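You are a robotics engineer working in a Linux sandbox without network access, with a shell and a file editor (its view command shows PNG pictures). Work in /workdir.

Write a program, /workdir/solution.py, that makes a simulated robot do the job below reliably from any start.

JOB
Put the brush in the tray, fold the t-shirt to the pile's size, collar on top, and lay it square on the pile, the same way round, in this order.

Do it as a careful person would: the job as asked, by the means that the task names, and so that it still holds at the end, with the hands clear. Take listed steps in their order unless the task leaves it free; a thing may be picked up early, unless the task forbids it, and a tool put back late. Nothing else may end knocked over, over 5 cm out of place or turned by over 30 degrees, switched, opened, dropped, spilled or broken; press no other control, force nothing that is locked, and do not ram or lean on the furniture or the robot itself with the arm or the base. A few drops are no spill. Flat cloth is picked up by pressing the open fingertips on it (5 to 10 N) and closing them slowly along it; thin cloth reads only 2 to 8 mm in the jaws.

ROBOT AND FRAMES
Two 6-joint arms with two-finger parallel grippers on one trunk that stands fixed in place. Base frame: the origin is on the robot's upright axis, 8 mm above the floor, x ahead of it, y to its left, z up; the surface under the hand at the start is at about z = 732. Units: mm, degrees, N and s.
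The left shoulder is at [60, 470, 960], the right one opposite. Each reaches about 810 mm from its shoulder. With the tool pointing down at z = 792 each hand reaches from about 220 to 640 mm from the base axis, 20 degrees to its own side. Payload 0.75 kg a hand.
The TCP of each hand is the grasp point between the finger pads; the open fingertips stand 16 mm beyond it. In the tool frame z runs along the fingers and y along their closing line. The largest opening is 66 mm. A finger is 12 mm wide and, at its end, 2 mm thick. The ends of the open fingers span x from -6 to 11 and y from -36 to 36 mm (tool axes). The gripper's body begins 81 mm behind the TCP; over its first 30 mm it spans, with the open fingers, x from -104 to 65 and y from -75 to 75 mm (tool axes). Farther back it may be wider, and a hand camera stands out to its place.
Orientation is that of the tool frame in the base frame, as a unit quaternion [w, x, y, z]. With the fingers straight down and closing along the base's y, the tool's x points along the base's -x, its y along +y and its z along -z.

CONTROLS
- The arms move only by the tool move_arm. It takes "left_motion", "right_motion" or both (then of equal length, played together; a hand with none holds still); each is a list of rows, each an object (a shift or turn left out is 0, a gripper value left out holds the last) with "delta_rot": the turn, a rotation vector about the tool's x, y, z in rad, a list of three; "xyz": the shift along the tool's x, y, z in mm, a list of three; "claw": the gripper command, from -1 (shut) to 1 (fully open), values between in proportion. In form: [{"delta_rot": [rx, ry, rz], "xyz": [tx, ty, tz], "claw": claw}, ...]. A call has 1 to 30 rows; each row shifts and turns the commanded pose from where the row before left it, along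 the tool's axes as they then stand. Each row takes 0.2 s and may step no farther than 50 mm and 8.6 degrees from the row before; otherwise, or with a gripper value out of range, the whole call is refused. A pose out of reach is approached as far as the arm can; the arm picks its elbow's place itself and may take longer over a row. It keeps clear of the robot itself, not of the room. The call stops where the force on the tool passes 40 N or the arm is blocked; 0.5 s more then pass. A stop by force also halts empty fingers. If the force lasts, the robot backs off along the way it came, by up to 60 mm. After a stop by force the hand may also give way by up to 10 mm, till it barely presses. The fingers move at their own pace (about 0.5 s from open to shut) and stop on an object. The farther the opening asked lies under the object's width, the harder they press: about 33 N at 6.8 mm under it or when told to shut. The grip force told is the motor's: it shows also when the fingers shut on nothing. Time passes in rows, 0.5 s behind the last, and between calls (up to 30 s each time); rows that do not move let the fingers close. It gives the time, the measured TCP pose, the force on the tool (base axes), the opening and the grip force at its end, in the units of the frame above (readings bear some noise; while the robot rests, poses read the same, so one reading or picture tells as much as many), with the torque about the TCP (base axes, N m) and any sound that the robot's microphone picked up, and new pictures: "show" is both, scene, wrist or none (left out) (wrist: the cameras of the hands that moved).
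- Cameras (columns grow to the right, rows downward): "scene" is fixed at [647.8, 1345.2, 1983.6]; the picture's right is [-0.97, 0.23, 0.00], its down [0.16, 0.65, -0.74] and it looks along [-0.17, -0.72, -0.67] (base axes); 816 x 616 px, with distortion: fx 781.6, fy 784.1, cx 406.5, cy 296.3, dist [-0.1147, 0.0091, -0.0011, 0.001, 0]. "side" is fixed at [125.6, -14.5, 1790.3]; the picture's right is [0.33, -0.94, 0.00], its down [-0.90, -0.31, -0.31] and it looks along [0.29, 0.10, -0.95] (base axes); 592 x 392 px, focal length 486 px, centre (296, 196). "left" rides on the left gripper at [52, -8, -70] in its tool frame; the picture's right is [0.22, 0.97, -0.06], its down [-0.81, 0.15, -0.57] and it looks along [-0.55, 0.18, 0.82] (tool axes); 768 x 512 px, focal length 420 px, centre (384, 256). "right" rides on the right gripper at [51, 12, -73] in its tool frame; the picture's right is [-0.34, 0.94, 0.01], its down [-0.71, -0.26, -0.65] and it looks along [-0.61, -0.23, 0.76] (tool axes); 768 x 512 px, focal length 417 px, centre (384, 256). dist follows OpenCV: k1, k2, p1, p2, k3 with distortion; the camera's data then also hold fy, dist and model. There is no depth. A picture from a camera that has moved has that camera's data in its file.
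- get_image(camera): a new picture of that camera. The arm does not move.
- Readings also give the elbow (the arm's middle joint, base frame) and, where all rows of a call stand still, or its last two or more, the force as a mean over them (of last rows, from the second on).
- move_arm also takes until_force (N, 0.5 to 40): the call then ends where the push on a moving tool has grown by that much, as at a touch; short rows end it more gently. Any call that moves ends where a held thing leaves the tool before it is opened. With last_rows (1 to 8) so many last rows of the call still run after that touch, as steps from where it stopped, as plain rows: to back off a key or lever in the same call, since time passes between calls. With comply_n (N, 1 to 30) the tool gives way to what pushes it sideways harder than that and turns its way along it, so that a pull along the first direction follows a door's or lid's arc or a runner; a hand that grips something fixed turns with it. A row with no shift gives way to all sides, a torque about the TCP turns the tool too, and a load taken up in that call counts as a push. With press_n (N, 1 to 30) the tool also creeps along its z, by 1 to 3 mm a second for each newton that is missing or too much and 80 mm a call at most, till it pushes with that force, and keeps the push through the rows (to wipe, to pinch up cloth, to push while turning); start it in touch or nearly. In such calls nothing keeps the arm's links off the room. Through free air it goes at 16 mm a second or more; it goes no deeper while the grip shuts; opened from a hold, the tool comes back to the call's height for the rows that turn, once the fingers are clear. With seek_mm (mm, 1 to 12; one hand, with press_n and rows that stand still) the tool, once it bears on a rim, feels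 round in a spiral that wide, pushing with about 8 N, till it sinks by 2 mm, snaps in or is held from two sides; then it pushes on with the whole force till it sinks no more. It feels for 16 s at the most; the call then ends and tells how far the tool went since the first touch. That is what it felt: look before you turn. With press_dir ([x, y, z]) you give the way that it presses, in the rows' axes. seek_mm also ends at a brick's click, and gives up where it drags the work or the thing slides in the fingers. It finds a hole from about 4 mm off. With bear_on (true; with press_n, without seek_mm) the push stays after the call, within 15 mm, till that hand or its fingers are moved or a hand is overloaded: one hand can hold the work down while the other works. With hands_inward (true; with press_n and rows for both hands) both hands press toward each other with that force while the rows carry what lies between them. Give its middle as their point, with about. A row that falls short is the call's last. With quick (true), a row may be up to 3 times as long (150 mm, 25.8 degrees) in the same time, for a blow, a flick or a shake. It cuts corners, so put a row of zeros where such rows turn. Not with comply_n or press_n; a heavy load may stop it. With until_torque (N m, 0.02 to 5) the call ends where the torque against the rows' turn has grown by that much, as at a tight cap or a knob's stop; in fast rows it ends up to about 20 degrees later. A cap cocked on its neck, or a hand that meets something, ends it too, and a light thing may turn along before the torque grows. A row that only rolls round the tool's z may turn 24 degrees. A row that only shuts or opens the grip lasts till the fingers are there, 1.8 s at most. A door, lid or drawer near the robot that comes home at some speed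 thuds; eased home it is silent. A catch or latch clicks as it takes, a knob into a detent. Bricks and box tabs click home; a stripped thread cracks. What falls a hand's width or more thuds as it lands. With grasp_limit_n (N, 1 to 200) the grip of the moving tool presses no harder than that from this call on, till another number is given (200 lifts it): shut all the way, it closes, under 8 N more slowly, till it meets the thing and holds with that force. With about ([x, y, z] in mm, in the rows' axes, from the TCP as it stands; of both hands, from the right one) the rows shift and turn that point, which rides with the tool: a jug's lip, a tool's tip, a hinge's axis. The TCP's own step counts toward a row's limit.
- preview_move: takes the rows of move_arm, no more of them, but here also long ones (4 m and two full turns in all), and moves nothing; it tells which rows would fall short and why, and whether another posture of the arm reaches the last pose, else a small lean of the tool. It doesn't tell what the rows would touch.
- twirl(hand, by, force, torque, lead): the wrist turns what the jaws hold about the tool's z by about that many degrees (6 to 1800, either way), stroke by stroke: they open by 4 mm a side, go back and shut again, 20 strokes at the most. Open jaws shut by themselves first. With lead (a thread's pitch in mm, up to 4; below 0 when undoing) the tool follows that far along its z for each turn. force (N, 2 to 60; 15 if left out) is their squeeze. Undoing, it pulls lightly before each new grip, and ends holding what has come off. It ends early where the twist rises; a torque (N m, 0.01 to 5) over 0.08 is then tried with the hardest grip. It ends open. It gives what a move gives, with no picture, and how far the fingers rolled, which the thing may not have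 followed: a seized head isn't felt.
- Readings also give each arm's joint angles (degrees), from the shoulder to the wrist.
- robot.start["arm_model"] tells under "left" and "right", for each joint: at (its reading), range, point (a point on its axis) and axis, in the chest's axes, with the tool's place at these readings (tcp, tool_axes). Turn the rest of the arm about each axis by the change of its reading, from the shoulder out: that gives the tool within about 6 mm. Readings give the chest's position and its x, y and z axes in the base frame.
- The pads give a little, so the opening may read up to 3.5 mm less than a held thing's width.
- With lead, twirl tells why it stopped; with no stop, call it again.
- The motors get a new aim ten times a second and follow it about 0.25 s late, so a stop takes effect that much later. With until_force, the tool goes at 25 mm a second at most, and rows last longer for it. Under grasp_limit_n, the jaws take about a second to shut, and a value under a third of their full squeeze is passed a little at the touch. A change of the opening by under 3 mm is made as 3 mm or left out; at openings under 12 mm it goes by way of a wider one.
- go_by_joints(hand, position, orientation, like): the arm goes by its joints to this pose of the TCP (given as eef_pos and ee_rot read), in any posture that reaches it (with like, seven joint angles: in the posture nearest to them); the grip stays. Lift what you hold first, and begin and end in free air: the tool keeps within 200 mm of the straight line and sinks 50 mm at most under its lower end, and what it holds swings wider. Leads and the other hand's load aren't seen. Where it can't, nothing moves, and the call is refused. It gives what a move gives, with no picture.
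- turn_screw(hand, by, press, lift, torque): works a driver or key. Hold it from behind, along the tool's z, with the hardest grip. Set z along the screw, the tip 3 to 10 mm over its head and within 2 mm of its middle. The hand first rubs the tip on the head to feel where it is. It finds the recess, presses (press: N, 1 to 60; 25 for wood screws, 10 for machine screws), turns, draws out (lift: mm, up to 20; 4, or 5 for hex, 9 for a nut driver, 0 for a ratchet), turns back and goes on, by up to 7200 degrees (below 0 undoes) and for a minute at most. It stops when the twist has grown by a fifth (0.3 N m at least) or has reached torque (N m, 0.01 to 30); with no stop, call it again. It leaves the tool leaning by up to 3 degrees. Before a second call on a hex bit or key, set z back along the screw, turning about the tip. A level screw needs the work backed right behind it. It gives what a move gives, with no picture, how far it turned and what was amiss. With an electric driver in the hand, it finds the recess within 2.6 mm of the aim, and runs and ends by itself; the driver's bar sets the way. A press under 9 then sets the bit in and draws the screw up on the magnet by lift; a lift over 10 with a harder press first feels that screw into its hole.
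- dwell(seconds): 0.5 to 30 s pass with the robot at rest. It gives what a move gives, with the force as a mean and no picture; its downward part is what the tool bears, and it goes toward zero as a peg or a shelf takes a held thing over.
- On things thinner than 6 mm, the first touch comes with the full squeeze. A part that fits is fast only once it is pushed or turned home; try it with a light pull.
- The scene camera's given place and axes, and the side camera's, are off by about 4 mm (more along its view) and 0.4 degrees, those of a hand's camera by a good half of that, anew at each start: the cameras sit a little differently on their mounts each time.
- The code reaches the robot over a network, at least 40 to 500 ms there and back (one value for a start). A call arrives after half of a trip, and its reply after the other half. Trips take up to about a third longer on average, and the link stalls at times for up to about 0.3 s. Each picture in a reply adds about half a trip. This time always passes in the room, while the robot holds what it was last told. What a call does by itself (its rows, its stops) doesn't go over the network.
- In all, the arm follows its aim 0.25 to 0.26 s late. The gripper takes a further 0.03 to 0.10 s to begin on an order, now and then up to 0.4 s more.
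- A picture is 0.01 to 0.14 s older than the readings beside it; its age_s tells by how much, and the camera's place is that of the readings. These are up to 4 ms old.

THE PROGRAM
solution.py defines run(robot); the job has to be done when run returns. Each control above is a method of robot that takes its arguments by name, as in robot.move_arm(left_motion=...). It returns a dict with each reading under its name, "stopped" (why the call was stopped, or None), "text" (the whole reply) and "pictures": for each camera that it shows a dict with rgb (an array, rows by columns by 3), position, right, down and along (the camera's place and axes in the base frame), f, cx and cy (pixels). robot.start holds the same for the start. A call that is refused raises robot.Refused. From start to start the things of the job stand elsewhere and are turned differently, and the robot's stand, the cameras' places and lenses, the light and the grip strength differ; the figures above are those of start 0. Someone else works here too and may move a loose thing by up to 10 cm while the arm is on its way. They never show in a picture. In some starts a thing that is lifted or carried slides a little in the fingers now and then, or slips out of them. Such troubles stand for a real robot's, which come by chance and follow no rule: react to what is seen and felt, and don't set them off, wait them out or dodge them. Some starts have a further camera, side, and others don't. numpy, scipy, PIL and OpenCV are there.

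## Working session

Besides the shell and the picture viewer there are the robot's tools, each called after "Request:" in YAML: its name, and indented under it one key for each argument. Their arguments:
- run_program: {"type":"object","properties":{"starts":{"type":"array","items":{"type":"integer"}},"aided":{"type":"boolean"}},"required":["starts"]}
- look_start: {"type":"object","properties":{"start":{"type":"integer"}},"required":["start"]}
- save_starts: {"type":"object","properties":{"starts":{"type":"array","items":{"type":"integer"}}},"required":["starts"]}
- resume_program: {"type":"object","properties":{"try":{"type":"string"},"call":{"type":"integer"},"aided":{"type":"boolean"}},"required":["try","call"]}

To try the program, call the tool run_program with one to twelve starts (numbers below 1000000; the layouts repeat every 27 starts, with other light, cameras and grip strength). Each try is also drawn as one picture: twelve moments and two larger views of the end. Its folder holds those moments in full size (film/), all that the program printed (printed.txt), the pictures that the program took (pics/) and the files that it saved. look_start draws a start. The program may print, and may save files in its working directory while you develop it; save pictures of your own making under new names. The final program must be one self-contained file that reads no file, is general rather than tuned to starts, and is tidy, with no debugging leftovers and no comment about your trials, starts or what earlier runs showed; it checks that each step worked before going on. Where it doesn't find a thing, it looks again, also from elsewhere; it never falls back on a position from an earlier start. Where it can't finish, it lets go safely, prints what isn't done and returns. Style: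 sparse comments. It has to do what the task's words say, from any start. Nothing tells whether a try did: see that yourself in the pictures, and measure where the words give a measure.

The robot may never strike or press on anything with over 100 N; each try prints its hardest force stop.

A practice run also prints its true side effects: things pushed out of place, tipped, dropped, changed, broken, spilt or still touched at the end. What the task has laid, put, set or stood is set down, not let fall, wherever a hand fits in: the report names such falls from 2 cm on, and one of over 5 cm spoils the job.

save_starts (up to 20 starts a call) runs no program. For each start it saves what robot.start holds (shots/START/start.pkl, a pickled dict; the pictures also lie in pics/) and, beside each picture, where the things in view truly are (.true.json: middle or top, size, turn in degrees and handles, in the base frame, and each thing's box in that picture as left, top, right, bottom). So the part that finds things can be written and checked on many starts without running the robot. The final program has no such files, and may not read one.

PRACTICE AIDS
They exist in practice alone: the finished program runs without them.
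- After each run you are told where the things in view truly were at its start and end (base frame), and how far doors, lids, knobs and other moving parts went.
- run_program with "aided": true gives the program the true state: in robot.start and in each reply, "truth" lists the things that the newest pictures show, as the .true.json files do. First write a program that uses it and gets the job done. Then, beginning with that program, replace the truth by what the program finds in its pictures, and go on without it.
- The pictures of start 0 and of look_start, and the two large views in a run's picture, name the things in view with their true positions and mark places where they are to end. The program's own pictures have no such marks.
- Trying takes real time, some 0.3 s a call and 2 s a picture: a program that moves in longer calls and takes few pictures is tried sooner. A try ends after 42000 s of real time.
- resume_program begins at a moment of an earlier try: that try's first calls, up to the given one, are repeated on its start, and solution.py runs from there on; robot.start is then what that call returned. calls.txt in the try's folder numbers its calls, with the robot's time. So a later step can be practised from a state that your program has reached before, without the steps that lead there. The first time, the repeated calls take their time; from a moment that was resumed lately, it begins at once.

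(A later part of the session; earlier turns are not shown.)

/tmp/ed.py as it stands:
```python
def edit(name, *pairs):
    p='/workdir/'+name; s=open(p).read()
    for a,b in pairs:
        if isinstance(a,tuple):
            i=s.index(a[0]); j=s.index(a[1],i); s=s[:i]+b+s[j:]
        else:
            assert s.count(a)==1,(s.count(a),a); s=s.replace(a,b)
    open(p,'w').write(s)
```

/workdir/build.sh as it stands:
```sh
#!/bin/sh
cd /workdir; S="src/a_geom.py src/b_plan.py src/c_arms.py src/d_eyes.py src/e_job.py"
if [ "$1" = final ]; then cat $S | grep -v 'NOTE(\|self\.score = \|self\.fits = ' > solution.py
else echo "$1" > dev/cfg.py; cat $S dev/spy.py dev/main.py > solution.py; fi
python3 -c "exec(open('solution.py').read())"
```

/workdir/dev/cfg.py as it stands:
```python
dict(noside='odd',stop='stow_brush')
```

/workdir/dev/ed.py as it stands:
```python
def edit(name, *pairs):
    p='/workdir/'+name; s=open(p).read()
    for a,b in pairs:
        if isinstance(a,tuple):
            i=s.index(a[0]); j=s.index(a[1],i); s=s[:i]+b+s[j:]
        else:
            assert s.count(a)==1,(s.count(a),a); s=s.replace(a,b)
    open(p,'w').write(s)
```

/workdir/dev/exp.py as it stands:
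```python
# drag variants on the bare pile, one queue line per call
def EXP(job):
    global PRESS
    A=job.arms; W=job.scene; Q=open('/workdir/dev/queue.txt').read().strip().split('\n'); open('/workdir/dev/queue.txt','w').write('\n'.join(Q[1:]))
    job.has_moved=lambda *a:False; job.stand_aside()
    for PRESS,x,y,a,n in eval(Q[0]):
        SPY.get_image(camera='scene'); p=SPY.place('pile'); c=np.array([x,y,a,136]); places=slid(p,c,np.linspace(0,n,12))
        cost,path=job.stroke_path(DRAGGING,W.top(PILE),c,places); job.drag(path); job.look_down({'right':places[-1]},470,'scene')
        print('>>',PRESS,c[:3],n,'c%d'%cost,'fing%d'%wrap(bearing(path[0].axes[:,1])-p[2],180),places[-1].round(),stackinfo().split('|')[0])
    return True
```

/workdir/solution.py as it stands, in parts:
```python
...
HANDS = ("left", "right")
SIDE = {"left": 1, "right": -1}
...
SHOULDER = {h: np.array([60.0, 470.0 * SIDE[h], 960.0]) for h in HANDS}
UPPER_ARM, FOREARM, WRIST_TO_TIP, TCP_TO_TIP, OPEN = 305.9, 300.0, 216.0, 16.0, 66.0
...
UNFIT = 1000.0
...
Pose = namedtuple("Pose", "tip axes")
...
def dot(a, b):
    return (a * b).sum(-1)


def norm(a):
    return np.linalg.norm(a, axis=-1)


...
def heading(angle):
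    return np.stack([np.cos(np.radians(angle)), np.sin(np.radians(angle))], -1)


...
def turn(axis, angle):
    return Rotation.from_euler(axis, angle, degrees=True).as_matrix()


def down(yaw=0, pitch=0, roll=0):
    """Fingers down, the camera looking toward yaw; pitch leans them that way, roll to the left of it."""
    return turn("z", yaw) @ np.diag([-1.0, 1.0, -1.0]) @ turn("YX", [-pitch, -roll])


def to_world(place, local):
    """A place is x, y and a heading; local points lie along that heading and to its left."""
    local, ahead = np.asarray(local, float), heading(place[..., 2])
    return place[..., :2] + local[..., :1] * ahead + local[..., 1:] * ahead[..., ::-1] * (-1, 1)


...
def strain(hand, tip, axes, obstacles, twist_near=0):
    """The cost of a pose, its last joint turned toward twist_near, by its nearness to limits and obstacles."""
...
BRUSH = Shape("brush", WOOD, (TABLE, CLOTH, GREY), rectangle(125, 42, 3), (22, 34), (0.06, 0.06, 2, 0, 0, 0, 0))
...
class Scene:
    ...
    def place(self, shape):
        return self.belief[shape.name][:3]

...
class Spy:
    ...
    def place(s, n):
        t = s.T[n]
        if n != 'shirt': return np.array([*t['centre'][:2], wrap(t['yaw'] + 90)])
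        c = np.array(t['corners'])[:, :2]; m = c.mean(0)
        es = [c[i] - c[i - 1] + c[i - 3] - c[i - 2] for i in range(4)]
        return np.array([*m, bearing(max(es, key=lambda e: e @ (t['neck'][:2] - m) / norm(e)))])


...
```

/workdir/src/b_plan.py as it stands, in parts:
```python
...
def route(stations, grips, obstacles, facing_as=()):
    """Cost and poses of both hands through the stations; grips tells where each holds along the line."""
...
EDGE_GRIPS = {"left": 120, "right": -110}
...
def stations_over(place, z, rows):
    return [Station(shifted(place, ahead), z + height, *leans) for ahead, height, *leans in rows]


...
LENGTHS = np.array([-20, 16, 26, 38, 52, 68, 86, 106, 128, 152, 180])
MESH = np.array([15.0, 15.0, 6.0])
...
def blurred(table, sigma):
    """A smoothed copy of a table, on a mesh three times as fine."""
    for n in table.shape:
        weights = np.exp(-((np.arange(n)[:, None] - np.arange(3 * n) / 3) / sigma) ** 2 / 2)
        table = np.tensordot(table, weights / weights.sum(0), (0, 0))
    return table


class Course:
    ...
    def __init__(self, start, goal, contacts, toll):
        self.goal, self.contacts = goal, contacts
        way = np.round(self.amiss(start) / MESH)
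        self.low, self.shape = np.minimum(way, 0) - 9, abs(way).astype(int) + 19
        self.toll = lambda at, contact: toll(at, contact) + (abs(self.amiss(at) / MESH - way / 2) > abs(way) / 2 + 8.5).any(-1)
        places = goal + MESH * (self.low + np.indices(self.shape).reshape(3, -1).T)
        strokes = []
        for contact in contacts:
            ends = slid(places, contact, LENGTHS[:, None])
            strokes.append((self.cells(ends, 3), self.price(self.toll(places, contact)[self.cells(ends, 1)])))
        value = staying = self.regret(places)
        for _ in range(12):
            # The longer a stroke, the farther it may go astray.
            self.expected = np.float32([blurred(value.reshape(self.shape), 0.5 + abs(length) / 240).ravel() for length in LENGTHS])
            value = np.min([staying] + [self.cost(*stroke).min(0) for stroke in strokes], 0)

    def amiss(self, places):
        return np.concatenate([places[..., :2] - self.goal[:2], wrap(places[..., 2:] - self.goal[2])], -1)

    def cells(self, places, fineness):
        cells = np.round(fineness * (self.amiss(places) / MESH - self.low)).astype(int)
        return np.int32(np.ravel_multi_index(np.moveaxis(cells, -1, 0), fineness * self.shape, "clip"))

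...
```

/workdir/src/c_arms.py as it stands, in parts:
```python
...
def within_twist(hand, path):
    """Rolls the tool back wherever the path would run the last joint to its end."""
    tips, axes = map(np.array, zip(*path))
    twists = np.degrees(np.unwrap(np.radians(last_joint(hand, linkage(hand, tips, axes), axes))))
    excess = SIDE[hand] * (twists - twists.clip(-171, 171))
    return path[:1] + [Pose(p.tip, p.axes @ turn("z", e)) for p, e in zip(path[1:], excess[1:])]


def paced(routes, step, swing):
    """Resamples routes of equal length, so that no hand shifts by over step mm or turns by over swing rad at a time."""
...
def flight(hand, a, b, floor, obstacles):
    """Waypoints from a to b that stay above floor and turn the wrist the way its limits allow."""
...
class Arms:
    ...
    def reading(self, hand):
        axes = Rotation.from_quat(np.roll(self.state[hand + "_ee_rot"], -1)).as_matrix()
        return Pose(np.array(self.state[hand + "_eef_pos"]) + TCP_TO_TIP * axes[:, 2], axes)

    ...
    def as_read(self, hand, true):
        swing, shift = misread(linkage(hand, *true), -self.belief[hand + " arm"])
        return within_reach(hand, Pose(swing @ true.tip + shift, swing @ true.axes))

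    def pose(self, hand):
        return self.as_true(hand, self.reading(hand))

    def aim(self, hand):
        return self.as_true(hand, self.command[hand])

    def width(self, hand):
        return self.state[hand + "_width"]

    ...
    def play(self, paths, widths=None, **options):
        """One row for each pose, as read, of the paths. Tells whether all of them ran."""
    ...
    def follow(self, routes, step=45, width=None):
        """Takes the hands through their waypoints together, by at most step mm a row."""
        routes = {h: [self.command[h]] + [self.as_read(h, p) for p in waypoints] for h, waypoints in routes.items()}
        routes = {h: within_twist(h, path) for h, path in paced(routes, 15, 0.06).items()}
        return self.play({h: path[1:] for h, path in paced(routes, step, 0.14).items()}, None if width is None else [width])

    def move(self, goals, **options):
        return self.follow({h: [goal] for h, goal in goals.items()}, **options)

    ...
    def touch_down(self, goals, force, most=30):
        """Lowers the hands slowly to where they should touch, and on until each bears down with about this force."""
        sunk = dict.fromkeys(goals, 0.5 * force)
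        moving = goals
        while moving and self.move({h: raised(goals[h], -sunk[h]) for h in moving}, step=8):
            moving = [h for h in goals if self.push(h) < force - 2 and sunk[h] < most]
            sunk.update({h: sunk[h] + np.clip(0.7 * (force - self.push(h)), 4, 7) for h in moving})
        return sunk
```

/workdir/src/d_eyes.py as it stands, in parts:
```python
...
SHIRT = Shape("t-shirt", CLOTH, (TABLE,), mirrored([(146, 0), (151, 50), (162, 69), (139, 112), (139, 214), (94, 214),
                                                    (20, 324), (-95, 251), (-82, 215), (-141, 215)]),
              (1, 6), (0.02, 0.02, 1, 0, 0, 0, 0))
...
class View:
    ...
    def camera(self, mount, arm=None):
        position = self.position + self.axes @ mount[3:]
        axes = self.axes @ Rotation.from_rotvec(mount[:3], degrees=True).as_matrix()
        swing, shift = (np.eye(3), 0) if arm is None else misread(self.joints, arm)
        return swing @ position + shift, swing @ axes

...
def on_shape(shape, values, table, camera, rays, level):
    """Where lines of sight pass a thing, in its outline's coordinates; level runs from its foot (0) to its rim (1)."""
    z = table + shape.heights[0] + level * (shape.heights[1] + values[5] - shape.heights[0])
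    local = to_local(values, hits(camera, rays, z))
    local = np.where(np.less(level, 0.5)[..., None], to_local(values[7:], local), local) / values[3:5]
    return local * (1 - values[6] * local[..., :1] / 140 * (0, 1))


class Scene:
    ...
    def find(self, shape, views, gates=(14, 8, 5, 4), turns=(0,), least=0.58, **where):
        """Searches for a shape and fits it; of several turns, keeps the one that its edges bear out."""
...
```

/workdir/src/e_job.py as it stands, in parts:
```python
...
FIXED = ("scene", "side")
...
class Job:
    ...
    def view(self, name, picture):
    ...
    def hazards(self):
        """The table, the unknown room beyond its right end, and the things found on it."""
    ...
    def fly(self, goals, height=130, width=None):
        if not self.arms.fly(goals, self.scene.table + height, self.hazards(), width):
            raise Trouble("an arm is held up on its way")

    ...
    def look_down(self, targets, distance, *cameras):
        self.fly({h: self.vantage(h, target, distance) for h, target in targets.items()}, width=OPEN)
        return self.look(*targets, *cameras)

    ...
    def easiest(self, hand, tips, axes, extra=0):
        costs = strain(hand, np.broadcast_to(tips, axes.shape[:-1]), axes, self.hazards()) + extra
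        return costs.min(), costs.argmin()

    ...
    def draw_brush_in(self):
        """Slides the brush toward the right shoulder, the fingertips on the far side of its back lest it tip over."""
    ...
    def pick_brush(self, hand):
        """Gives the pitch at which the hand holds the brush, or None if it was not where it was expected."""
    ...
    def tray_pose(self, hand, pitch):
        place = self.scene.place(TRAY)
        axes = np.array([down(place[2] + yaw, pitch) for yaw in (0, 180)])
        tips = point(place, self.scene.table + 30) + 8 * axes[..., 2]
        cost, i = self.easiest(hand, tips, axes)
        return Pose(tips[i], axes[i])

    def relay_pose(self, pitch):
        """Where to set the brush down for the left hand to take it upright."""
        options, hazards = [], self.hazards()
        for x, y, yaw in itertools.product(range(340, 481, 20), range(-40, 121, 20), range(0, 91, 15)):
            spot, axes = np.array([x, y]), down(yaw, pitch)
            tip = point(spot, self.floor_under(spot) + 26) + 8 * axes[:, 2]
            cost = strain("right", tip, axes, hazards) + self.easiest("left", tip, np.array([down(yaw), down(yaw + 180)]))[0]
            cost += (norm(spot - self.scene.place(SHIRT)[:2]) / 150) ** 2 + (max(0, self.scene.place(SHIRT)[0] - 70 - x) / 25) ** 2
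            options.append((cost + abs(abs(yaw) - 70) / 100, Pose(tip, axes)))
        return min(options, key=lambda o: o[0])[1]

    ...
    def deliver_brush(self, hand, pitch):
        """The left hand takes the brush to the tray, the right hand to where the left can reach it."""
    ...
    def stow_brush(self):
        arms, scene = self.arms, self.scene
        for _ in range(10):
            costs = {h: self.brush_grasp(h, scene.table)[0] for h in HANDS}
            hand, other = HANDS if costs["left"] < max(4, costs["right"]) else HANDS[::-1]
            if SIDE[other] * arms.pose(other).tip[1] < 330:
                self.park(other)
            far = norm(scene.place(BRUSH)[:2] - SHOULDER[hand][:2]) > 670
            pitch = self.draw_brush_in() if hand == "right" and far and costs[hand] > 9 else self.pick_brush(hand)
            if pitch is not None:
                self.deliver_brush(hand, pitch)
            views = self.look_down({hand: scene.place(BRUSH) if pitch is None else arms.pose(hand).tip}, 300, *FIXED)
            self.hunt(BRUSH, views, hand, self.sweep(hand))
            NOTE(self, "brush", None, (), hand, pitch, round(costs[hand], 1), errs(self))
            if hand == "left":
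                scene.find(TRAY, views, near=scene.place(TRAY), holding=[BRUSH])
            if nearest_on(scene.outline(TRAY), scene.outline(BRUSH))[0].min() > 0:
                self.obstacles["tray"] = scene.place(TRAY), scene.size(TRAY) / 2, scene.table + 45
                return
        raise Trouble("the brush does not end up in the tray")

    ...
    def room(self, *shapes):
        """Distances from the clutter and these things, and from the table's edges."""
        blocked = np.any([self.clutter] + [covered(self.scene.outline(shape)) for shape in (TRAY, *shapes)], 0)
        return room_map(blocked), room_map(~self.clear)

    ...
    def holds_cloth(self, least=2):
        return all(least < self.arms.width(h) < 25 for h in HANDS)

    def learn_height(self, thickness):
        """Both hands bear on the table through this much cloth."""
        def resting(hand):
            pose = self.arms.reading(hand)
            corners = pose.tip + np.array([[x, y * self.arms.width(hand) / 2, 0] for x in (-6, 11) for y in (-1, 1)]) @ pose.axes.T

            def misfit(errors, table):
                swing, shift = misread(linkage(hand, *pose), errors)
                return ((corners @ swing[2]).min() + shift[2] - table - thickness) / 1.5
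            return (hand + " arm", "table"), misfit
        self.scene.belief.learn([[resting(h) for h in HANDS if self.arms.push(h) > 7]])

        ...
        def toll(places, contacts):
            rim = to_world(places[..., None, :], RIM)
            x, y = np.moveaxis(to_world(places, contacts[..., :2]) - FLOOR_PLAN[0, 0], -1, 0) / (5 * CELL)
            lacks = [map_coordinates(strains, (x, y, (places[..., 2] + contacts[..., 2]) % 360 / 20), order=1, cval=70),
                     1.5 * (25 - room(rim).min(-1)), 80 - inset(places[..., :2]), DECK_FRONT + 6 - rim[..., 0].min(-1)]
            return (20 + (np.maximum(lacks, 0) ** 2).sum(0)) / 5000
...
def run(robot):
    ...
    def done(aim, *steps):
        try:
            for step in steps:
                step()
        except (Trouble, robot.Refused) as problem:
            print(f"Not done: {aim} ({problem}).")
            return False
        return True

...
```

```bash
cd /workdir && cat > /tmp/e.py <<'E'
exec(open('dev/ed.py').read())
edit('src/e_job.py',
('''        cost, i = self.easiest(hand, tips, axes)
        return Pose(tips[i], axes[i])''','''        _, i = self.easiest(hand, tips, axes)
        return Pose(tips[i], axes[i])'''),
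('''            far = norm(scene.place(BRUSH)[:2] - SHOULDER[hand][:2]) > 670
            pitch = self.draw_brush_in() if hand == "right" and far and costs[hand] > 9 else self.pick_brush(hand)
            if pitch is not None:
                self.deliver_brush(hand, pitch)
            views = self.look_down({hand: scene.place(BRUSH) if pitch is None else arms.pose(hand).tip}, 300, *FIXED)
''','''            pitch = None
            if hand == "right" and costs[hand] > 9 and norm(scene.place(BRUSH)[:2] - SHOULDER[hand][:2]) > 670:
                self.draw_brush_in()
            elif (pitch := self.pick_brush(hand)) is not None:
                self.deliver_brush(hand, pitch)
            views = self.look_down({hand: scene.place(BRUSH) if pitch is None else arms.pose(hand).tip}, 300, *FIXED)
'''),
("except (Trouble, robot.Refused) as problem","except (Trouble, robot.Refused, ValueError) as problem"))
edit('src/c_arms.py',('''for h in moving})
        return sunk
''','''for h in moving})
'''))
E
python3 /tmp/e.py; ./build.sh final; python3 --version; python3 -m pyflakes solution.py 2>&1 | head; awk 'length>130' solution.py | wc -l;  awk 'length>120' solution.py | wc -l; wc solution.py; sed -n 268,282p src/e_job.py; cat dev/mock.py | head -40
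```

```text
Python 3.13.15
python3.13: No module named pyflakes
4
23
 1466  9358 76759 solution.py

        stations = first_fold(self.fold_line(), np.zeros(3), self.scene.table)[:3]
        return min(({"left": left, "right": right} for left in (112, 95, 80, 62) for right in (-112, -98, -85, -72)), key=cost)

    def first_route(self, spot, grips, facing_as=()):
        return route(first_fold(self.fold_line(), spot, self.scene.table), grips, self.hazards(), facing_as)

    def choose_places(self, grips):
        """Where to fold the shirt, and where to bring the pile, so that both hands reach both."""
        z, (room, inset), hazards = self.scene.table, self.room(), self.hazards()
        footprint = rectangle(2 * HALF_WIDTH + 10, 310, 20)
        rim = np.linspace(footprint, np.roll(footprint, 1, 0), 6).reshape(-1, 2)

        def rated(xs, ys, angles, height, rows, least_inset):
            places = [np.array(p, float) for p in itertools.product(xs, ys, angles)]
# runs stack_shirt.. on a kinematic mock from a checkpoint, pictures replayed: mock.py RUN
import sys,os; sys.path.insert(0,'/workdir/dev'); from tools import load,files,log
run=sys.argv[1]; os.makedirs('/tmp/m_'+run,exist_ok=True); os.chdir('/tmp/m_'+run); os.system('rm -f *'); RUN=run; out=print
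exec(open('/workdir/solution.py').read())
st=pickle.load(open(files(RUN+'/ck_fetch_pile.pkl')[0],'rb'))
class R:
    class Refused(Exception): pass
    def __init__(s):
        s.s=dict(log(RUN)[5][2],text='',stopped=None,truth=[]); s.P={h:Pose(*p) for h,p in st['cmd'].items()}; s.start=dict(s.rep(),pictures={})
    def rep(s):
        for h,p in s.P.items(): s.s[h+'_eef_pos']=p.tip-16*p.axes[:,2]; s.s[h+'_ee_rot']=np.roll(Rotation.from_matrix(p.axes).as_quat(),1)
        return dict(s.s)
    def move_arm(s,**k):
        for h in HANDS:
            for r in k.get(h+'_motion',[]):
                assert norm(r['xyz'])<=50 and norm(r['delta_rot'])<=.15
                p=s.P[h]; ax=p.axes@Rotation.from_rotvec(r['delta_rot']).as_matrix(); s.P[h]=Pose(p.tip+p.axes@r['xyz']+16*(ax-p.axes)[:,2],ax)
                if 'claw' in r: s.s[h+'_width']=max(7,33*(r['claw']+1))
        return s.rep()
    def dwell(s,seconds): return s.rep()
    def get_image(s,camera): return dict(pictures={camera:load(files(RUN+'/snap*_%s.pkl'%camera)[-1])[0]})
S=Spy(R()); job=Job(S); vars(job.scene.belief).update(st['belief']); job.scene.palettes=st['pal']; vars(job).update(st['job']); S.T=st['T']
exec(open('/workdir/dev/exp.py').read()); EXP(job); job.stack_shirt()
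out(*[l[:110] for l in open('notes.txt').read().split('\n')],sep='\n')
```

```bash
cd /workdir && for f in src/*.py; do awk -v f=$f 'length>120 && !/NOTE\(/ {print f":"NR": "$0}' $f; done; cat dev/ed.py
```

```text
src/b_plan.py:148:         self.toll = lambda at, contact: toll(at, contact) + (abs(self.amiss(at) / MESH - way / 2) > abs(way) / 2 + 8.5).any(-1)
src/b_plan.py:157:             self.expected = np.float32([blurred(value.reshape(self.shape), 0.5 + abs(length) / 240).ravel() for length in LENGTHS])
src/b_plan.py:174:         return np.float32(np.where(LENGTHS > 0, 1, UNFIT)[:, None] + np.cumsum(tolls * np.gradient(LENGTHS)[:, None], 0))
src/c_arms.py:144:         return self.play({h: path[1:] for h, path in paced(routes, step, 0.14).items()}, None if width is None else [width])
src/c_arms.py:167:         rows = within_twist(hand, paced({hand: [self.command[hand]] + [self.as_read(hand, p) for p in path]}, 12, 0.12)[hand])
src/c_arms.py:180:         aims = {h: Pose(self.aim(h).tip + 0.7 * d.clip(-25, 25), goals[h].axes) for h, d in short.items() if norm(d) > within}
src/c_arms.py:186:             if self.follow({h: flight(h, self.aim(h), goal, floor, obstacles) for h, goal in goals.items()}, step, width):
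src/d_eyes.py:266:             turned = cv2.warpAffine(depth, cv2.getRotationMatrix2D((radius, radius), angle, 1), depth.shape, borderValue=-99)
src/d_eyes.py:291:             return dot(on_shape(shape, values, table, view.camera(*errors), rays, level) - spot[pick], normal[pick]) / sigma
src/e_job.py:6: VIEWING = np.array([down(*angles) for angles in itertools.product(range(0, 360, 15), range(-30, 31, 10), range(-30, 31, 15))])
src/e_job.py:68:         self.fly({h: Pose(np.array([370, 400 * SIDE[h], self.scene.table + 300]), down(-65 * SIDE[h])) for h in hands}, width=OPEN)
src/e_job.py:98:         return score > max(0.7, old_score + 0.15) and norm((now - before)[:2]) > 18 and scene.find(shape, views, **where)
src/e_job.py:102:         return [SHOULDER[hand][:2] + r * heading(-SIDE[hand] * a) for r, a in ((330, 30), (400, -5), (580, 10), (600, 35))]
src/e_job.py:115:         self.fly({h: Pose(point(shirt[:2] + (-70, 230 * SIDE[h]), scene.table + 170), turn("y", -35) @ down(-90 * SIDE[h], -5))
src/e_job.py:192:             cost = strain("right", tip, axes, hazards) + self.easiest("left", tip, np.array([down(yaw), down(yaw + 180)]))[0]
src/e_job.py:193:             cost += (norm(spot - self.scene.place(SHIRT)[:2]) / 150) ** 2 + (max(0, self.scene.place(SHIRT)[0] - 70 - x) / 25) ** 2
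src/e_job.py:267:             return route(stations, grips, self.hazards())[0] + sum((112 - abs(g)) ** 2 for g in grips.values()) / 25 ** 2
src/e_job.py:270:         return min(({"left": left, "right": right} for left in (112, 95, 80, 62) for right in (-112, -98, -85, -72)), key=cost)
src/e_job.py:283:             return [(route(stations_over(p, height, rows), EDGE_GRIPS, hazards)[0] + (30 / room(to_world(p, rim)).min()) ** 2, p)
src/e_job.py:307:             corners = pose.tip + np.array([[x, y * self.arms.width(hand) / 2, 0] for x in (-6, 11) for y in (-1, 1)]) @ pose.axes.T
src/e_job.py:326:         if self.holds_cloth(least) and arms.move({h: p[2] for h, p in poses.items()}, step=30) and self.holds_cloth(least):
src/e_job.py:506:         arms.play({h: [raised(gaping(arms.command[h], max(w, 8) - 56), 1.5 * (w == 0)) for w in widths] for h in HANDS}, widths)
src/e_job.py:508:         if self.holds_cloth(least) and arms.move({h: p[3] for h, p in poses.items()}, step=30) and self.holds_cloth(least):
def edit(name, *pairs):
    p='/workdir/'+name; s=open(p).read()
    for a,b in pairs:
        if isinstance(a,tuple):
            i=s.index(a[0]); j=s.index(a[1],i); s=s[:i]+b+s[j:]
        else:
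            assert s.count(a)==1,(s.count(a),a); s=s.replace(a,b)
    open(p,'w').write(s)
```

```bash
cd /workdir && rm -rf old/src_056 && cp -r src old/src_056 && cat > /tmp/e.py <<'E'
exec(open('dev/ed.py').read())
edit('src/b_plan.py',
('''        self.goal, self.contacts = goal, contacts
''','''        self.goal, self.contacts, self.own_toll = goal, contacts, toll
'''),
('''        self.toll = lambda at, contact: toll(at, contact) + (abs(self.amiss(at) / MESH - way / 2) > abs(way) / 2 + 8.5).any(-1)
''',''),
('''            self.expected = np.float32([blurred(value.reshape(self.shape), 0.5 + abs(length) / 240).ravel() for length in LENGTHS])
''','''            self.expected = np.float32([blurred(value.reshape(self.shape), 0.5 + abs(length) / 240).ravel()
                                        for length in LENGTHS])
'''),
('''    def cells(self, places, fineness):
''','''    def toll(self, places, contacts):
        cells = self.amiss(places) / MESH - self.low
        return self.own_toll(places, contacts) + ((cells < 0.5) | (cells > self.shape - 1.5)).any(-1)

    def cells(self, places, fineness):
'''),
('''        return np.float32(np.where(LENGTHS > 0, 1, UNFIT)[:, None] + np.cumsum(tolls * np.gradient(LENGTHS)[:, None], 0))
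''','''        summed = np.cumsum(tolls * np.gradient(LENGTHS)[:, None], 0)
        return np.float32(np.where(LENGTHS > 0, 1, UNFIT)[:, None] + summed)
'''))
edit('src/c_arms.py',
('''        return self.play({h: path[1:] for h, path in paced(routes, step, 0.14).items()}, None if width is None else [width])
''','''        rows = {h: path[1:] for h, path in paced(routes, step, 0.14).items()}
        return self.play(rows, None if width is None else [width])
'''),
('''        rows = within_twist(hand, paced({hand: [self.command[hand]] + [self.as_read(hand, p) for p in path]}, 12, 0.12)[hand])
''','''        waypoints = [self.command[hand]] + [self.as_read(hand, p) for p in path]
        rows = within_twist(hand, paced({hand: waypoints}, 12, 0.12)[hand])
'''),
('''goals[h].axes) for h, d in short.items() if norm(d) > within}''','''goals[h].axes)
                for h, d in short.items() if norm(d) > within}'''),
('''            if self.follow({h: flight(h, self.aim(h), goal, floor, obstacles) for h, goal in goals.items()}, step, width):
''','''            routes = {h: flight(h, self.aim(h), goal, floor, obstacles) for h, goal in goals.items()}
            if self.follow(routes, step, width):
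'''))
edit('src/d_eyes.py',
('''            turned = cv2.warpAffine(depth, cv2.getRotationMatrix2D((radius, radius), angle, 1), depth.shape, borderValue=-99)
''','''            rotation = cv2.getRotationMatrix2D((radius, radius), angle, 1)
            turned = cv2.warpAffine(depth, rotation, depth.shape, borderValue=-99)
'''),
('''            return dot(on_shape(shape, values, table, view.camera(*errors), rays, level) - spot[pick], normal[pick]) / sigma
''','''            seen = on_shape(shape, values, table, view.camera(*errors), rays, level)
            return dot(seen - spot[pick], normal[pick]) / sigma
'''))
edit('src/e_job.py',
('''VIEWING = np.array([down(*angles) for angles in itertools''','''VIEWING = np.array([down(*angles)
                    for angles in itertools'''),
('''        self.fly({h: Pose(np.array([370, 400 * SIDE[h], self.scene.table + 300]), down(-65 * SIDE[h])) for h in hands}, width=OPEN)
''','''        z = self.scene.table + 300
        self.fly({h: Pose(np.array([370, 400 * SIDE[h], z]), down(-65 * SIDE[h])) for h in hands}, width=OPEN)
'''),
('''        return score > max(0.7, old_score + 0.15) and norm((now - before)[:2]) > 18 and scene.find(shape, views, **where)
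''','''        elsewhere = score > max(0.7, old_score + 0.15) and norm((now - before)[:2]) > 18
        return elsewhere and scene.find(shape, views, **where)
'''),
('''heading(-SIDE[hand] * a) for r, a in ((330''','''heading(-SIDE[hand] * a)
                for r, a in ((330'''),
('''scene.table + 170), turn("y", -35) @ down(-90 * SIDE[h], -5))
                  for h in HANDS})''','''scene.table + 170),
                          turn("y", -35) @ down(-90 * SIDE[h], -5)) for h in HANDS})'''),
('''        options, hazards = [], self.hazards()
''','''        options, hazards, shirt = [], self.hazards(), self.scene.place(SHIRT)
'''),
('''            cost = strain("right", tip, axes, hazards) + self.easiest("left", tip, np.array([down(yaw), down(yaw + 180)]))[0]
            cost += (norm(spot - self.scene.place(SHIRT)[:2]) / 150) ** 2 + (max(0, self.scene.place(SHIRT)[0] - 70 - x) / 25) ** 2
''','''            cost = strain("right", tip, axes, hazards)
            cost += self.easiest("left", tip, np.array([down(yaw), down(yaw + 180)]))[0]
            cost += (norm(spot - shirt[:2]) / 150) ** 2 + (max(0, shirt[0] - 70 - x) / 25) ** 2
'''),
('''            return route(stations, grips, self.hazards())[0] + sum((112 - abs(g)) ** 2 for g in grips.values()) / 25 ** 2
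''','''            narrowness = sum((112 - abs(g)) ** 2 for g in grips.values()) / 25 ** 2
            return route(stations, grips, self.hazards())[0] + narrowness
'''),
('''        return min(({"left": left, "right": right} for left in (112, 95, 80, 62) for right in (-112, -98, -85, -72)), key=cost)
''','''        options = [{"left": left, "right": right} for left in (112, 95, 80, 62) for right in (-112, -98, -85, -72)]
        return min(options, key=cost)
'''),
('''            return [(route(stations_over(p, height, rows), EDGE_GRIPS, hazards)[0] + (30 / room(to_world(p, rim)).min()) ** 2, p)
                    for p in places if room(to_world(p, rim)).min() > 20 and inset(p[:2]) > least_inset]
''','''            gaps = [room(to_world(p, rim)).min() for p in places]
            return [(route(stations_over(p, height, rows), EDGE_GRIPS, hazards)[0] + (30 / gap) ** 2, p)
                    for p, gap in zip(places, gaps) if gap > 20 and inset(p[:2]) > least_inset]
'''),
('''            pose = self.arms.reading(hand)
            corners = pose.tip + np.array([[x, y * self.arms.width(hand) / 2, 0] for x in (-6, 11) for y in (-1, 1)]) @ pose.axes.T
''','''            pose, half = self.arms.reading(hand), self.arms.width(hand) / 2
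            corners = pose.tip + np.array([[x, y, 0] for x in (-6, 11) for y in (-half, half)]) @ pose.axes.T
'''),
('''    def learn_height(''','''    def lifts_cloth(self, goals, least):
        return self.holds_cloth(least) and self.arms.move(goals, step=30) and self.holds_cloth(least)

    def learn_height('''),
('''self.holds_cloth(least) and arms.move({h: p[2] for h, p in poses.items()}, step=30) and self.holds_cloth(least)''','''self.lifts_cloth({h: p[2] for h, p in poses.items()}, least)'''),
('''self.holds_cloth(least) and arms.move({h: p[3] for h, p in poses.items()}, step=30) and self.holds_cloth(least)''','''self.lifts_cloth({h: p[3] for h, p in poses.items()}, least)'''),
('''for w in widths] for h in HANDS}, widths)''','''for w in widths]
                   for h in HANDS}, widths)'''))
E
python3 /tmp/e.py; ./build.sh final; awk 'length>120' solution.py | wc -l; grep -n "NOTE\|open(\|pickle\|truth" solution.py; md5sum solution.py; for s in 204 205 210 214 215 206 216 217 218 219; do echo -n "$s:$((s%27)) "; done
```

```text
0
fb5c1fe1c5cc7e1151ff02481d608a12  solution.py
204:15 205:16 210:21 214:25 215:26 206:17 216:0 217:1 218:2 219:3 
```

Request:
run_program:
  starts: [204,205,206,210,214,215,216,217,218,219]

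```text
start 204: the program ran to its end; ended at 303 s after 232 calls; force stops 1, the hardest at 40 N; side effects: none; picture: runs/057_start204/film.png
truly, at the start (base frame, mm): brush middle [713.0, -207.0, 759.0], turned -12.0 degrees; tray top [340.0, 367.0, 746.0], turned -91.0 degrees; blue work t-shirt middle [467.0, 34.0, 747.0], its own corners (two of the hem, then the upper outer ends) [[318.0, -177.0, 744.0], [328.0, 252.0, 745.0], [439.0, 354.0, 745.0], [425.0, -284.0, 745.0]], the middle of its top edge [318.0, 38.0, 751.0], 59% lying open; tray middle [340.0, 367.0, 754.0], turned -91.0 degrees; folded blue work t-shirt middle [433.0, -434.0, 774.0], turned -84.0 degrees; folded blue work t-shirt middle [449.0, -436.0, 753.0], turned -86.0 degrees
truly, at the end (base frame, mm): brush middle [346.0, 360.0, 763.0], turned 179.0 degrees; tray top [340.0, 367.0, 746.0], turned -91.0 degrees; blue work t-shirt middle [433.0, -424.0, 795.0], its own corners (two of the hem, then the upper outer ends) [[567.0, -397.0, 786.0], [578.0, -447.0, 786.0], [462.0, -351.0, 794.0], [462.0, -495.0, 786.0]], the middle of its top edge [576.0, -400.0, 796.0], 26% lying open; folded blue work t-shirt middle [438.0, -423.0, 774.0], turned -81.0 degrees; folded blue work t-shirt middle [449.0, -422.0, 753.0], turned -85.0 degrees; tray middle [340.0, 367.0, 754.0], turned -91.0 degrees; glasses case middle [661.0, -549.0, 760.0], turned -130.0 degrees

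start 205: the program ran to its end; ended at 415 s after 293 calls; force stops 4, the hardest at 59 N; side effects: none; picture: runs/057_start205/film.png
truly, at the start (base frame, mm): brush middle [652.0, -115.0, 757.0], turned -12.0 degrees; tray top [239.0, 362.0, 743.0], turned -88.0 degrees; blue work t-shirt middle [383.0, 36.0, 743.0], its own corners (two of the hem, then the upper outer ends) [[246.0, -182.0, 740.0], [233.0, 246.0, 741.0], [339.0, 354.0, 742.0], [358.0, -284.0, 742.0]], the middle of its top edge [235.0, 32.0, 747.0], 59% lying open; tray middle [239.0, 362.0, 750.0], turned -88.0 degrees; spray bottle middle [751.0, 111.0, 873.0], turned -6.0 degrees
truly, at the end (base frame, mm): brush middle [244.0, 364.0, 762.0], turned -177.0 degrees; tray top [240.0, 362.0, 743.0], turned -88.0 degrees; blue work t-shirt middle [356.0, -450.0, 792.0], its own corners (two of the hem, then the upper outer ends) [[484.0, -395.0, 782.0], [488.0, -463.0, 783.0], [359.0, -377.0, 792.0], [418.0, -497.0, 783.0]], the middle of its top edge [500.0, -419.0, 786.0], 27% lying open; folded blue work t-shirt middle [358.0, -451.0, 770.0], turned -73.0 degrees; folded blue work t-shirt middle [373.0, -453.0, 749.0], turned -75.0 degrees; tray middle [240.0, 362.0, 750.0], turned -88.0 degrees; glasses case middle [602.0, -532.0, 812.0], turned 91.0 degrees

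start 206: the program ran to its end; ended at 371 s after 280 calls; force stops 0; side effects: none; picture: runs/057_start206/film.png
truly, at the start (base frame, mm): brush middle [678.0, -126.0, 762.0], turned -148.0 degrees; tray top [306.0, 395.0, 748.0], turned -88.0 degrees; blue work t-shirt middle [451.0, 69.0, 748.0], its own corners (two of the hem, then the upper outer ends) [[315.0, -150.0, 746.0], [301.0, 279.0, 746.0], [406.0, 387.0, 747.0], [428.0, -251.0, 747.0]], the middle of its top edge [303.0, 64.0, 752.0], 59% lying open; tray middle [306.0, 395.0, 756.0], turned -88.0 degrees; folded blue work t-shirt middle [443.0, -417.0, 776.0], turned -78.0 degrees; folded blue work t-shirt middle [459.0, -417.0, 754.0], turned -81.0 degrees
truly, at the end (base frame, mm): brush middle [311.0, 390.0, 766.0], turned -178.0 degrees; tray top [306.0, 395.0, 748.0], turned -88.0 degrees; blue work t-shirt middle [438.0, -408.0, 797.0], its own corners (two of the hem, then the upper outer ends) [[558.0, -374.0, 788.0], [584.0, -411.0, 788.0], [462.0, -336.0, 796.0], [480.0, -467.0, 787.0]], the middle of its top edge [582.0, -372.0, 792.0], 28% lying open; folded blue work t-shirt middle [448.0, -408.0, 776.0], turned -76.0 degrees; folded blue work t-shirt middle [471.0, -404.0, 754.0], turned -81.0 degrees; tray middle [306.0, 395.0, 757.0], turned -88.0 degrees; glasses case middle [671.0, -517.0, 762.0], turned -114.0 degrees

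start 210: the program ran to its end; ended at 353 s after 233 calls; force stops 0; side effects: none; picture: runs/057_start210/film.png
truly, at the start (base frame, mm): brush middle [694.0, -241.0, 765.0], turned -2.0 degrees; tray top [273.0, 360.0, 750.0], turned -88.0 degrees; blue work t-shirt middle [421.0, 37.0, 750.0], its own corners (two of the hem, then the upper outer ends) [[286.0, -184.0, 747.0], [268.0, 244.0, 748.0], [373.0, 354.0, 748.0], [400.0, -284.0, 748.0]], the middle of its top edge [272.0, 30.0, 754.0], 59% lying open; tray middle [273.0, 360.0, 758.0], turned -88.0 degrees; folded blue work t-shirt middle [443.0, -445.0, 777.0], turned -92.0 degrees; folded blue work t-shirt middle [455.0, -460.0, 756.0], turned -94.0 degrees
truly, at the end (base frame, mm): brush middle [277.0, 357.0, 769.0], turned 3.0 degrees; tray top [273.0, 360.0, 750.0], turned -88.0 degrees; blue work t-shirt middle [420.0, -443.0, 799.0], its own corners (two of the hem, then the upper outer ends) [[542.0, -446.0, 790.0], [564.0, -474.0, 789.0], [465.0, -381.0, 797.0], [454.0, -517.0, 789.0]], the middle of its top edge [565.0, -429.0, 790.0], 26% lying open; folded blue work t-shirt middle [434.0, -439.0, 777.0], turned -90.0 degrees; folded blue work t-shirt middle [443.0, -450.0, 756.0], turned -93.0 degrees; tray middle [273.0, 360.0, 758.0], turned -88.0 degrees; glasses case middle [659.0, -489.0, 820.0], turned 171.0 degrees

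start 214: the program ran to its end; ended at 414 s after 244 calls; force stops 0; side effects: none; picture: runs/057_start214/film.png
truly, at the start (base frame, mm): brush middle [710.0, -298.0, 765.0], turned 170.0 degrees; tray top [298.0, 382.0, 752.0], turned -87.0 degrees; blue work t-shirt middle [451.0, 60.0, 752.0], its own corners (two of the hem, then the upper outer ends) [[321.0, -162.0, 750.0], [295.0, 266.0, 750.0], [398.0, 377.0, 751.0], [436.0, -260.0, 751.0]], the middle of its top edge [303.0, 52.0, 756.0], 59% lying open; tray middle [298.0, 382.0, 759.0], turned -87.0 degrees
truly, at the end (base frame, mm): brush middle [304.0, 375.0, 769.0], turned 4.0 degrees; tray top [298.0, 382.0, 752.0], turned -87.0 degrees; blue work t-shirt middle [470.0, -423.0, 801.0], its own corners (two of the hem, then the upper outer ends) [[599.0, -397.0, 792.0], [613.0, -454.0, 792.0], [507.0, -355.0, 800.0], [510.0, -489.0, 791.0]], the middle of its top edge [617.0, -408.0, 801.0], 27% lying open; folded blue work t-shirt middle [475.0, -419.0, 780.0], turned -84.0 degrees; folded blue work t-shirt middle [482.0, -427.0, 758.0], turned -87.0 degrees; tray middle [298.0, 382.0, 759.0], turned -87.0 degrees; glasses case middle [687.0, -500.0, 766.0], turned -117.0 degrees

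start 215: the program ran to its end; ended at 307 s after 229 calls; force stops 0; side effects: none; picture: runs/057_start215/film.png
truly, at the start (base frame, mm): brush middle [738.0, -209.0, 756.0], turned -26.0 degrees; tray top [270.0, 355.0, 742.0], turned -88.0 degrees; blue work t-shirt middle [414.0, 29.0, 742.0], its own corners (two of the hem, then the upper outer ends) [[276.0, -190.0, 739.0], [264.0, 239.0, 740.0], [370.0, 347.0, 741.0], [388.0, -291.0, 741.0]], the middle of its top edge [265.0, 24.0, 746.0], 59% lying open; tray middle [270.0, 355.0, 750.0], turned -88.0 degrees; folded blue work t-shirt middle [401.0, -445.0, 769.0], turned -82.0 degrees; folded blue work t-shirt middle [418.0, -448.0, 748.0], turned -84.0 degrees; spray bottle middle [790.0, 71.0, 872.0], turned -6.0 degrees
truly, at the end (base frame, mm): brush middle [277.0, 351.0, 760.0], turned -179.0 degrees; tray top [270.0, 355.0, 742.0], turned -88.0 degrees; blue work t-shirt middle [414.0, -431.0, 791.0], its own corners (two of the hem, then the upper outer ends) [[544.0, -395.0, 781.0], [551.0, -457.0, 781.0], [435.0, -360.0, 790.0], [463.0, -488.0, 781.0]], the middle of its top edge [558.0, -407.0, 789.0], 27% lying open; folded blue work t-shirt middle [413.0, -434.0, 769.0], turned -76.0 degrees; folded blue work t-shirt middle [426.0, -435.0, 748.0], turned -79.0 degrees; tray middle [270.0, 355.0, 750.0], turned -88.0 degrees; glasses case middle [639.0, -557.0, 807.0], turned 43.0 degrees

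start 216: the program ran to its end; ended at 362 s after 258 calls; force stops 0; side effects: none; picture: runs/057_start216/film.png
truly, at the start (base frame, mm): brush middle [715.0, -241.0, 752.0], turned -118.0 degrees; tray top [277.0, 380.0, 736.0], turned -86.0 degrees; blue work t-shirt middle [431.0, 59.0, 737.0], its own corners (two of the hem, then the upper outer ends) [[301.0, -164.0, 734.0], [275.0, 263.0, 735.0], [377.0, 375.0, 735.0], [417.0, -262.0, 735.0]], the middle of its top edge [283.0, 49.0, 741.0], 59% lying open; tray middle [277.0, 380.0, 743.0], turned -86.0 degrees; folded blue work t-shirt middle [423.0, -416.0, 764.0], turned -88.0 degrees; folded blue work t-shirt middle [435.0, -428.0, 743.0], turned -91.0 degrees
truly, at the end (base frame, mm): brush middle [283.0, 378.0, 756.0], turned -176.0 degrees; tray top [277.0, 380.0, 736.0], turned -86.0 degrees; blue work t-shirt middle [423.0, -407.0, 787.0], its own corners (two of the hem, then the upper outer ends) [[546.0, -402.0, 776.0], [560.0, -445.0, 776.0], [453.0, -345.0, 794.0], [464.0, -467.0, 776.0]], the middle of its top edge [568.0, -395.0, 781.0], 26% lying open; folded blue work t-shirt middle [425.0, -404.0, 764.0], turned -84.0 degrees; folded blue work t-shirt middle [437.0, -411.0, 743.0], turned -87.0 degrees; tray middle [277.0, 380.0, 743.0], turned -86.0 degrees; glasses case middle [687.0, -477.0, 751.0], turned -80.0 degrees

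start 217: the program ran to its end; ended at 328 s after 240 calls; force stops 0; side effects: none; picture: runs/057_start217/film.png
truly, at the start (base frame, mm): brush middle [708.0, -141.0, 763.0], turned 135.0 degrees; tray top [243.0, 384.0, 747.0], turned -89.0 degrees; blue work t-shirt middle [383.0, 56.0, 748.0], its own corners (two of the hem, then the upper outer ends) [[243.0, -160.0, 745.0], [236.0, 268.0, 746.0], [343.0, 375.0, 746.0], [355.0, -263.0, 746.0]], the middle of its top edge [235.0, 54.0, 752.0], 59% lying open; tray middle [243.0, 384.0, 755.0], turned -89.0 degrees
truly, at the end (base frame, mm): brush middle [245.0, 381.0, 767.0], turned 1.0 degrees; tray top [243.0, 384.0, 747.0], turned -89.0 degrees; blue work t-shirt middle [346.0, -402.0, 798.0], its own corners (two of the hem, then the upper outer ends) [[480.0, -378.0, 787.0], [477.0, -424.0, 787.0], [364.0, -335.0, 798.0], [393.0, -463.0, 787.0]], the middle of its top edge [491.0, -386.0, 796.0], 27% lying open; folded blue work t-shirt middle [347.0, -400.0, 775.0], turned -80.0 degrees; folded blue work t-shirt middle [365.0, -396.0, 754.0], turned -84.0 degrees; tray middle [243.0, 384.0, 755.0], turned -89.0 degrees; glasses case middle [603.0, -514.0, 768.0], turned -80.0 degrees; glasses case middle [695.0, -518.0, 815.0], turned 4.0 degrees

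start 218: the program ran to its end; ended at 362 s after 218 calls; force stops 0; side effects: none; picture: runs/057_start218/film.png
truly, at the start (base frame, mm): brush middle [691.0, -198.0, 765.0], turned 50.0 degrees; tray top [317.0, 397.0, 752.0], turned -87.0 degrees; blue work t-shirt middle [466.0, 74.0, 752.0], its own corners (two of the hem, then the upper outer ends) [[332.0, -147.0, 749.0], [313.0, 281.0, 750.0], [417.0, 391.0, 751.0], [446.0, -247.0, 751.0]], the middle of its top edge [318.0, 67.0, 756.0], 59% lying open; tray middle [317.0, 397.0, 760.0], turned -87.0 degrees
truly, at the end (base frame, mm): brush middle [324.0, 395.0, 769.0], turned 3.0 degrees; tray top [317.0, 397.0, 752.0], turned -87.0 degrees; blue work t-shirt middle [464.0, -421.0, 800.0], its own corners (two of the hem, then the upper outer ends) [[581.0, -408.0, 792.0], [609.0, -473.0, 792.0], [509.0, -367.0, 800.0], [493.0, -454.0, 791.0]], the middle of its top edge [611.0, -422.0, 796.0], 29% lying open; folded blue work t-shirt middle [477.0, -422.0, 780.0], turned -88.0 degrees; tray middle [317.0, 397.0, 760.0], turned -87.0 degrees; folded blue work t-shirt middle [486.0, -430.0, 758.0], turned -91.0 degrees; glasses case middle [695.0, -471.0, 766.0], turned -121.0 degrees

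start 219: the program ran to its end; ended at 440 s after 239 calls; force stops 0; side effects: none; picture: runs/057_start219/film.png
truly, at the start (base frame, mm): brush middle [577.0, -223.0, 753.0], turned 88.0 degrees; tray top [246.0, 360.0, 741.0], turned -88.0 degrees; blue work t-shirt middle [393.0, 36.0, 741.0], its own corners (two of the hem, then the upper outer ends) [[258.0, -184.0, 738.0], [241.0, 244.0, 739.0], [346.0, 353.0, 739.0], [371.0, -285.0, 739.0]], the middle of its top edge [245.0, 30.0, 745.0], 59% lying open; tray middle [246.0, 360.0, 749.0], turned -88.0 degrees
truly, at the end (base frame, mm): brush middle [252.0, 357.0, 758.0], turned 3.0 degrees; tray top [246.0, 360.0, 741.0], turned -88.0 degrees; blue work t-shirt middle [416.0, -460.0, 791.0], its own corners (two of the hem, then the upper outer ends) [[538.0, -446.0, 780.0], [560.0, -476.0, 780.0], [445.0, -395.0, 790.0], [447.0, -509.0, 780.0]], the middle of its top edge [564.0, -435.0, 787.0], 27% lying open; folded blue work t-shirt middle [428.0, -456.0, 768.0], turned -77.0 degrees; folded blue work t-shirt middle [438.0, -450.0, 747.0], turned -80.0 degrees; tray middle [246.0, 360.0, 749.0], turned -88.0 degrees; glasses case middle [636.0, -546.0, 755.0], turned -91.0 degrees
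```

```bash
cd /workdir; cp solution.py old/solution_057.py; for r in runs/057_*; do echo "$r: $(cat $r/printed.txt | head -5)"; done; ls runs/057_start205 runs/057_start205/film; ls runs/057_start205/pics | tail -8; head -5 runs/057_start205/calls.txt; grep -n -i "stop\|force" runs/057_start205/calls.txt | cut -c1-260; grep -n -i "stop" runs/057_start204/calls.txt | cut -c1-260
```

```text
runs/057_start204: 
runs/057_start205: 
runs/057_start206: 
runs/057_start210: 
runs/057_start214: 
runs/057_start215: 
runs/057_start216: 
runs/057_start217: 
runs/057_start218: 
runs/057_start219: 
runs/057_start205:
calls.txt
film
film.png
pics
printed.txt
solution.py

runs/057_start205/film:
00_0s.png
01_28s.png
02_61s.png
03_73s.png
04_101s.png
05_145s.png
06_176s.png
07_218s.png
08_292s.png
09_334s.png
10_380s.png
11_415s.png
305_side.json
305_side.png
314_right.json
314_right.png
315_scene.json
315_scene.png
316_side.json
316_side.png
1 2.6 s move_arm
2 2.8 s get_image
3 3.1 s get_image
4 3.4 s get_image
5 3.8 s get_image
```

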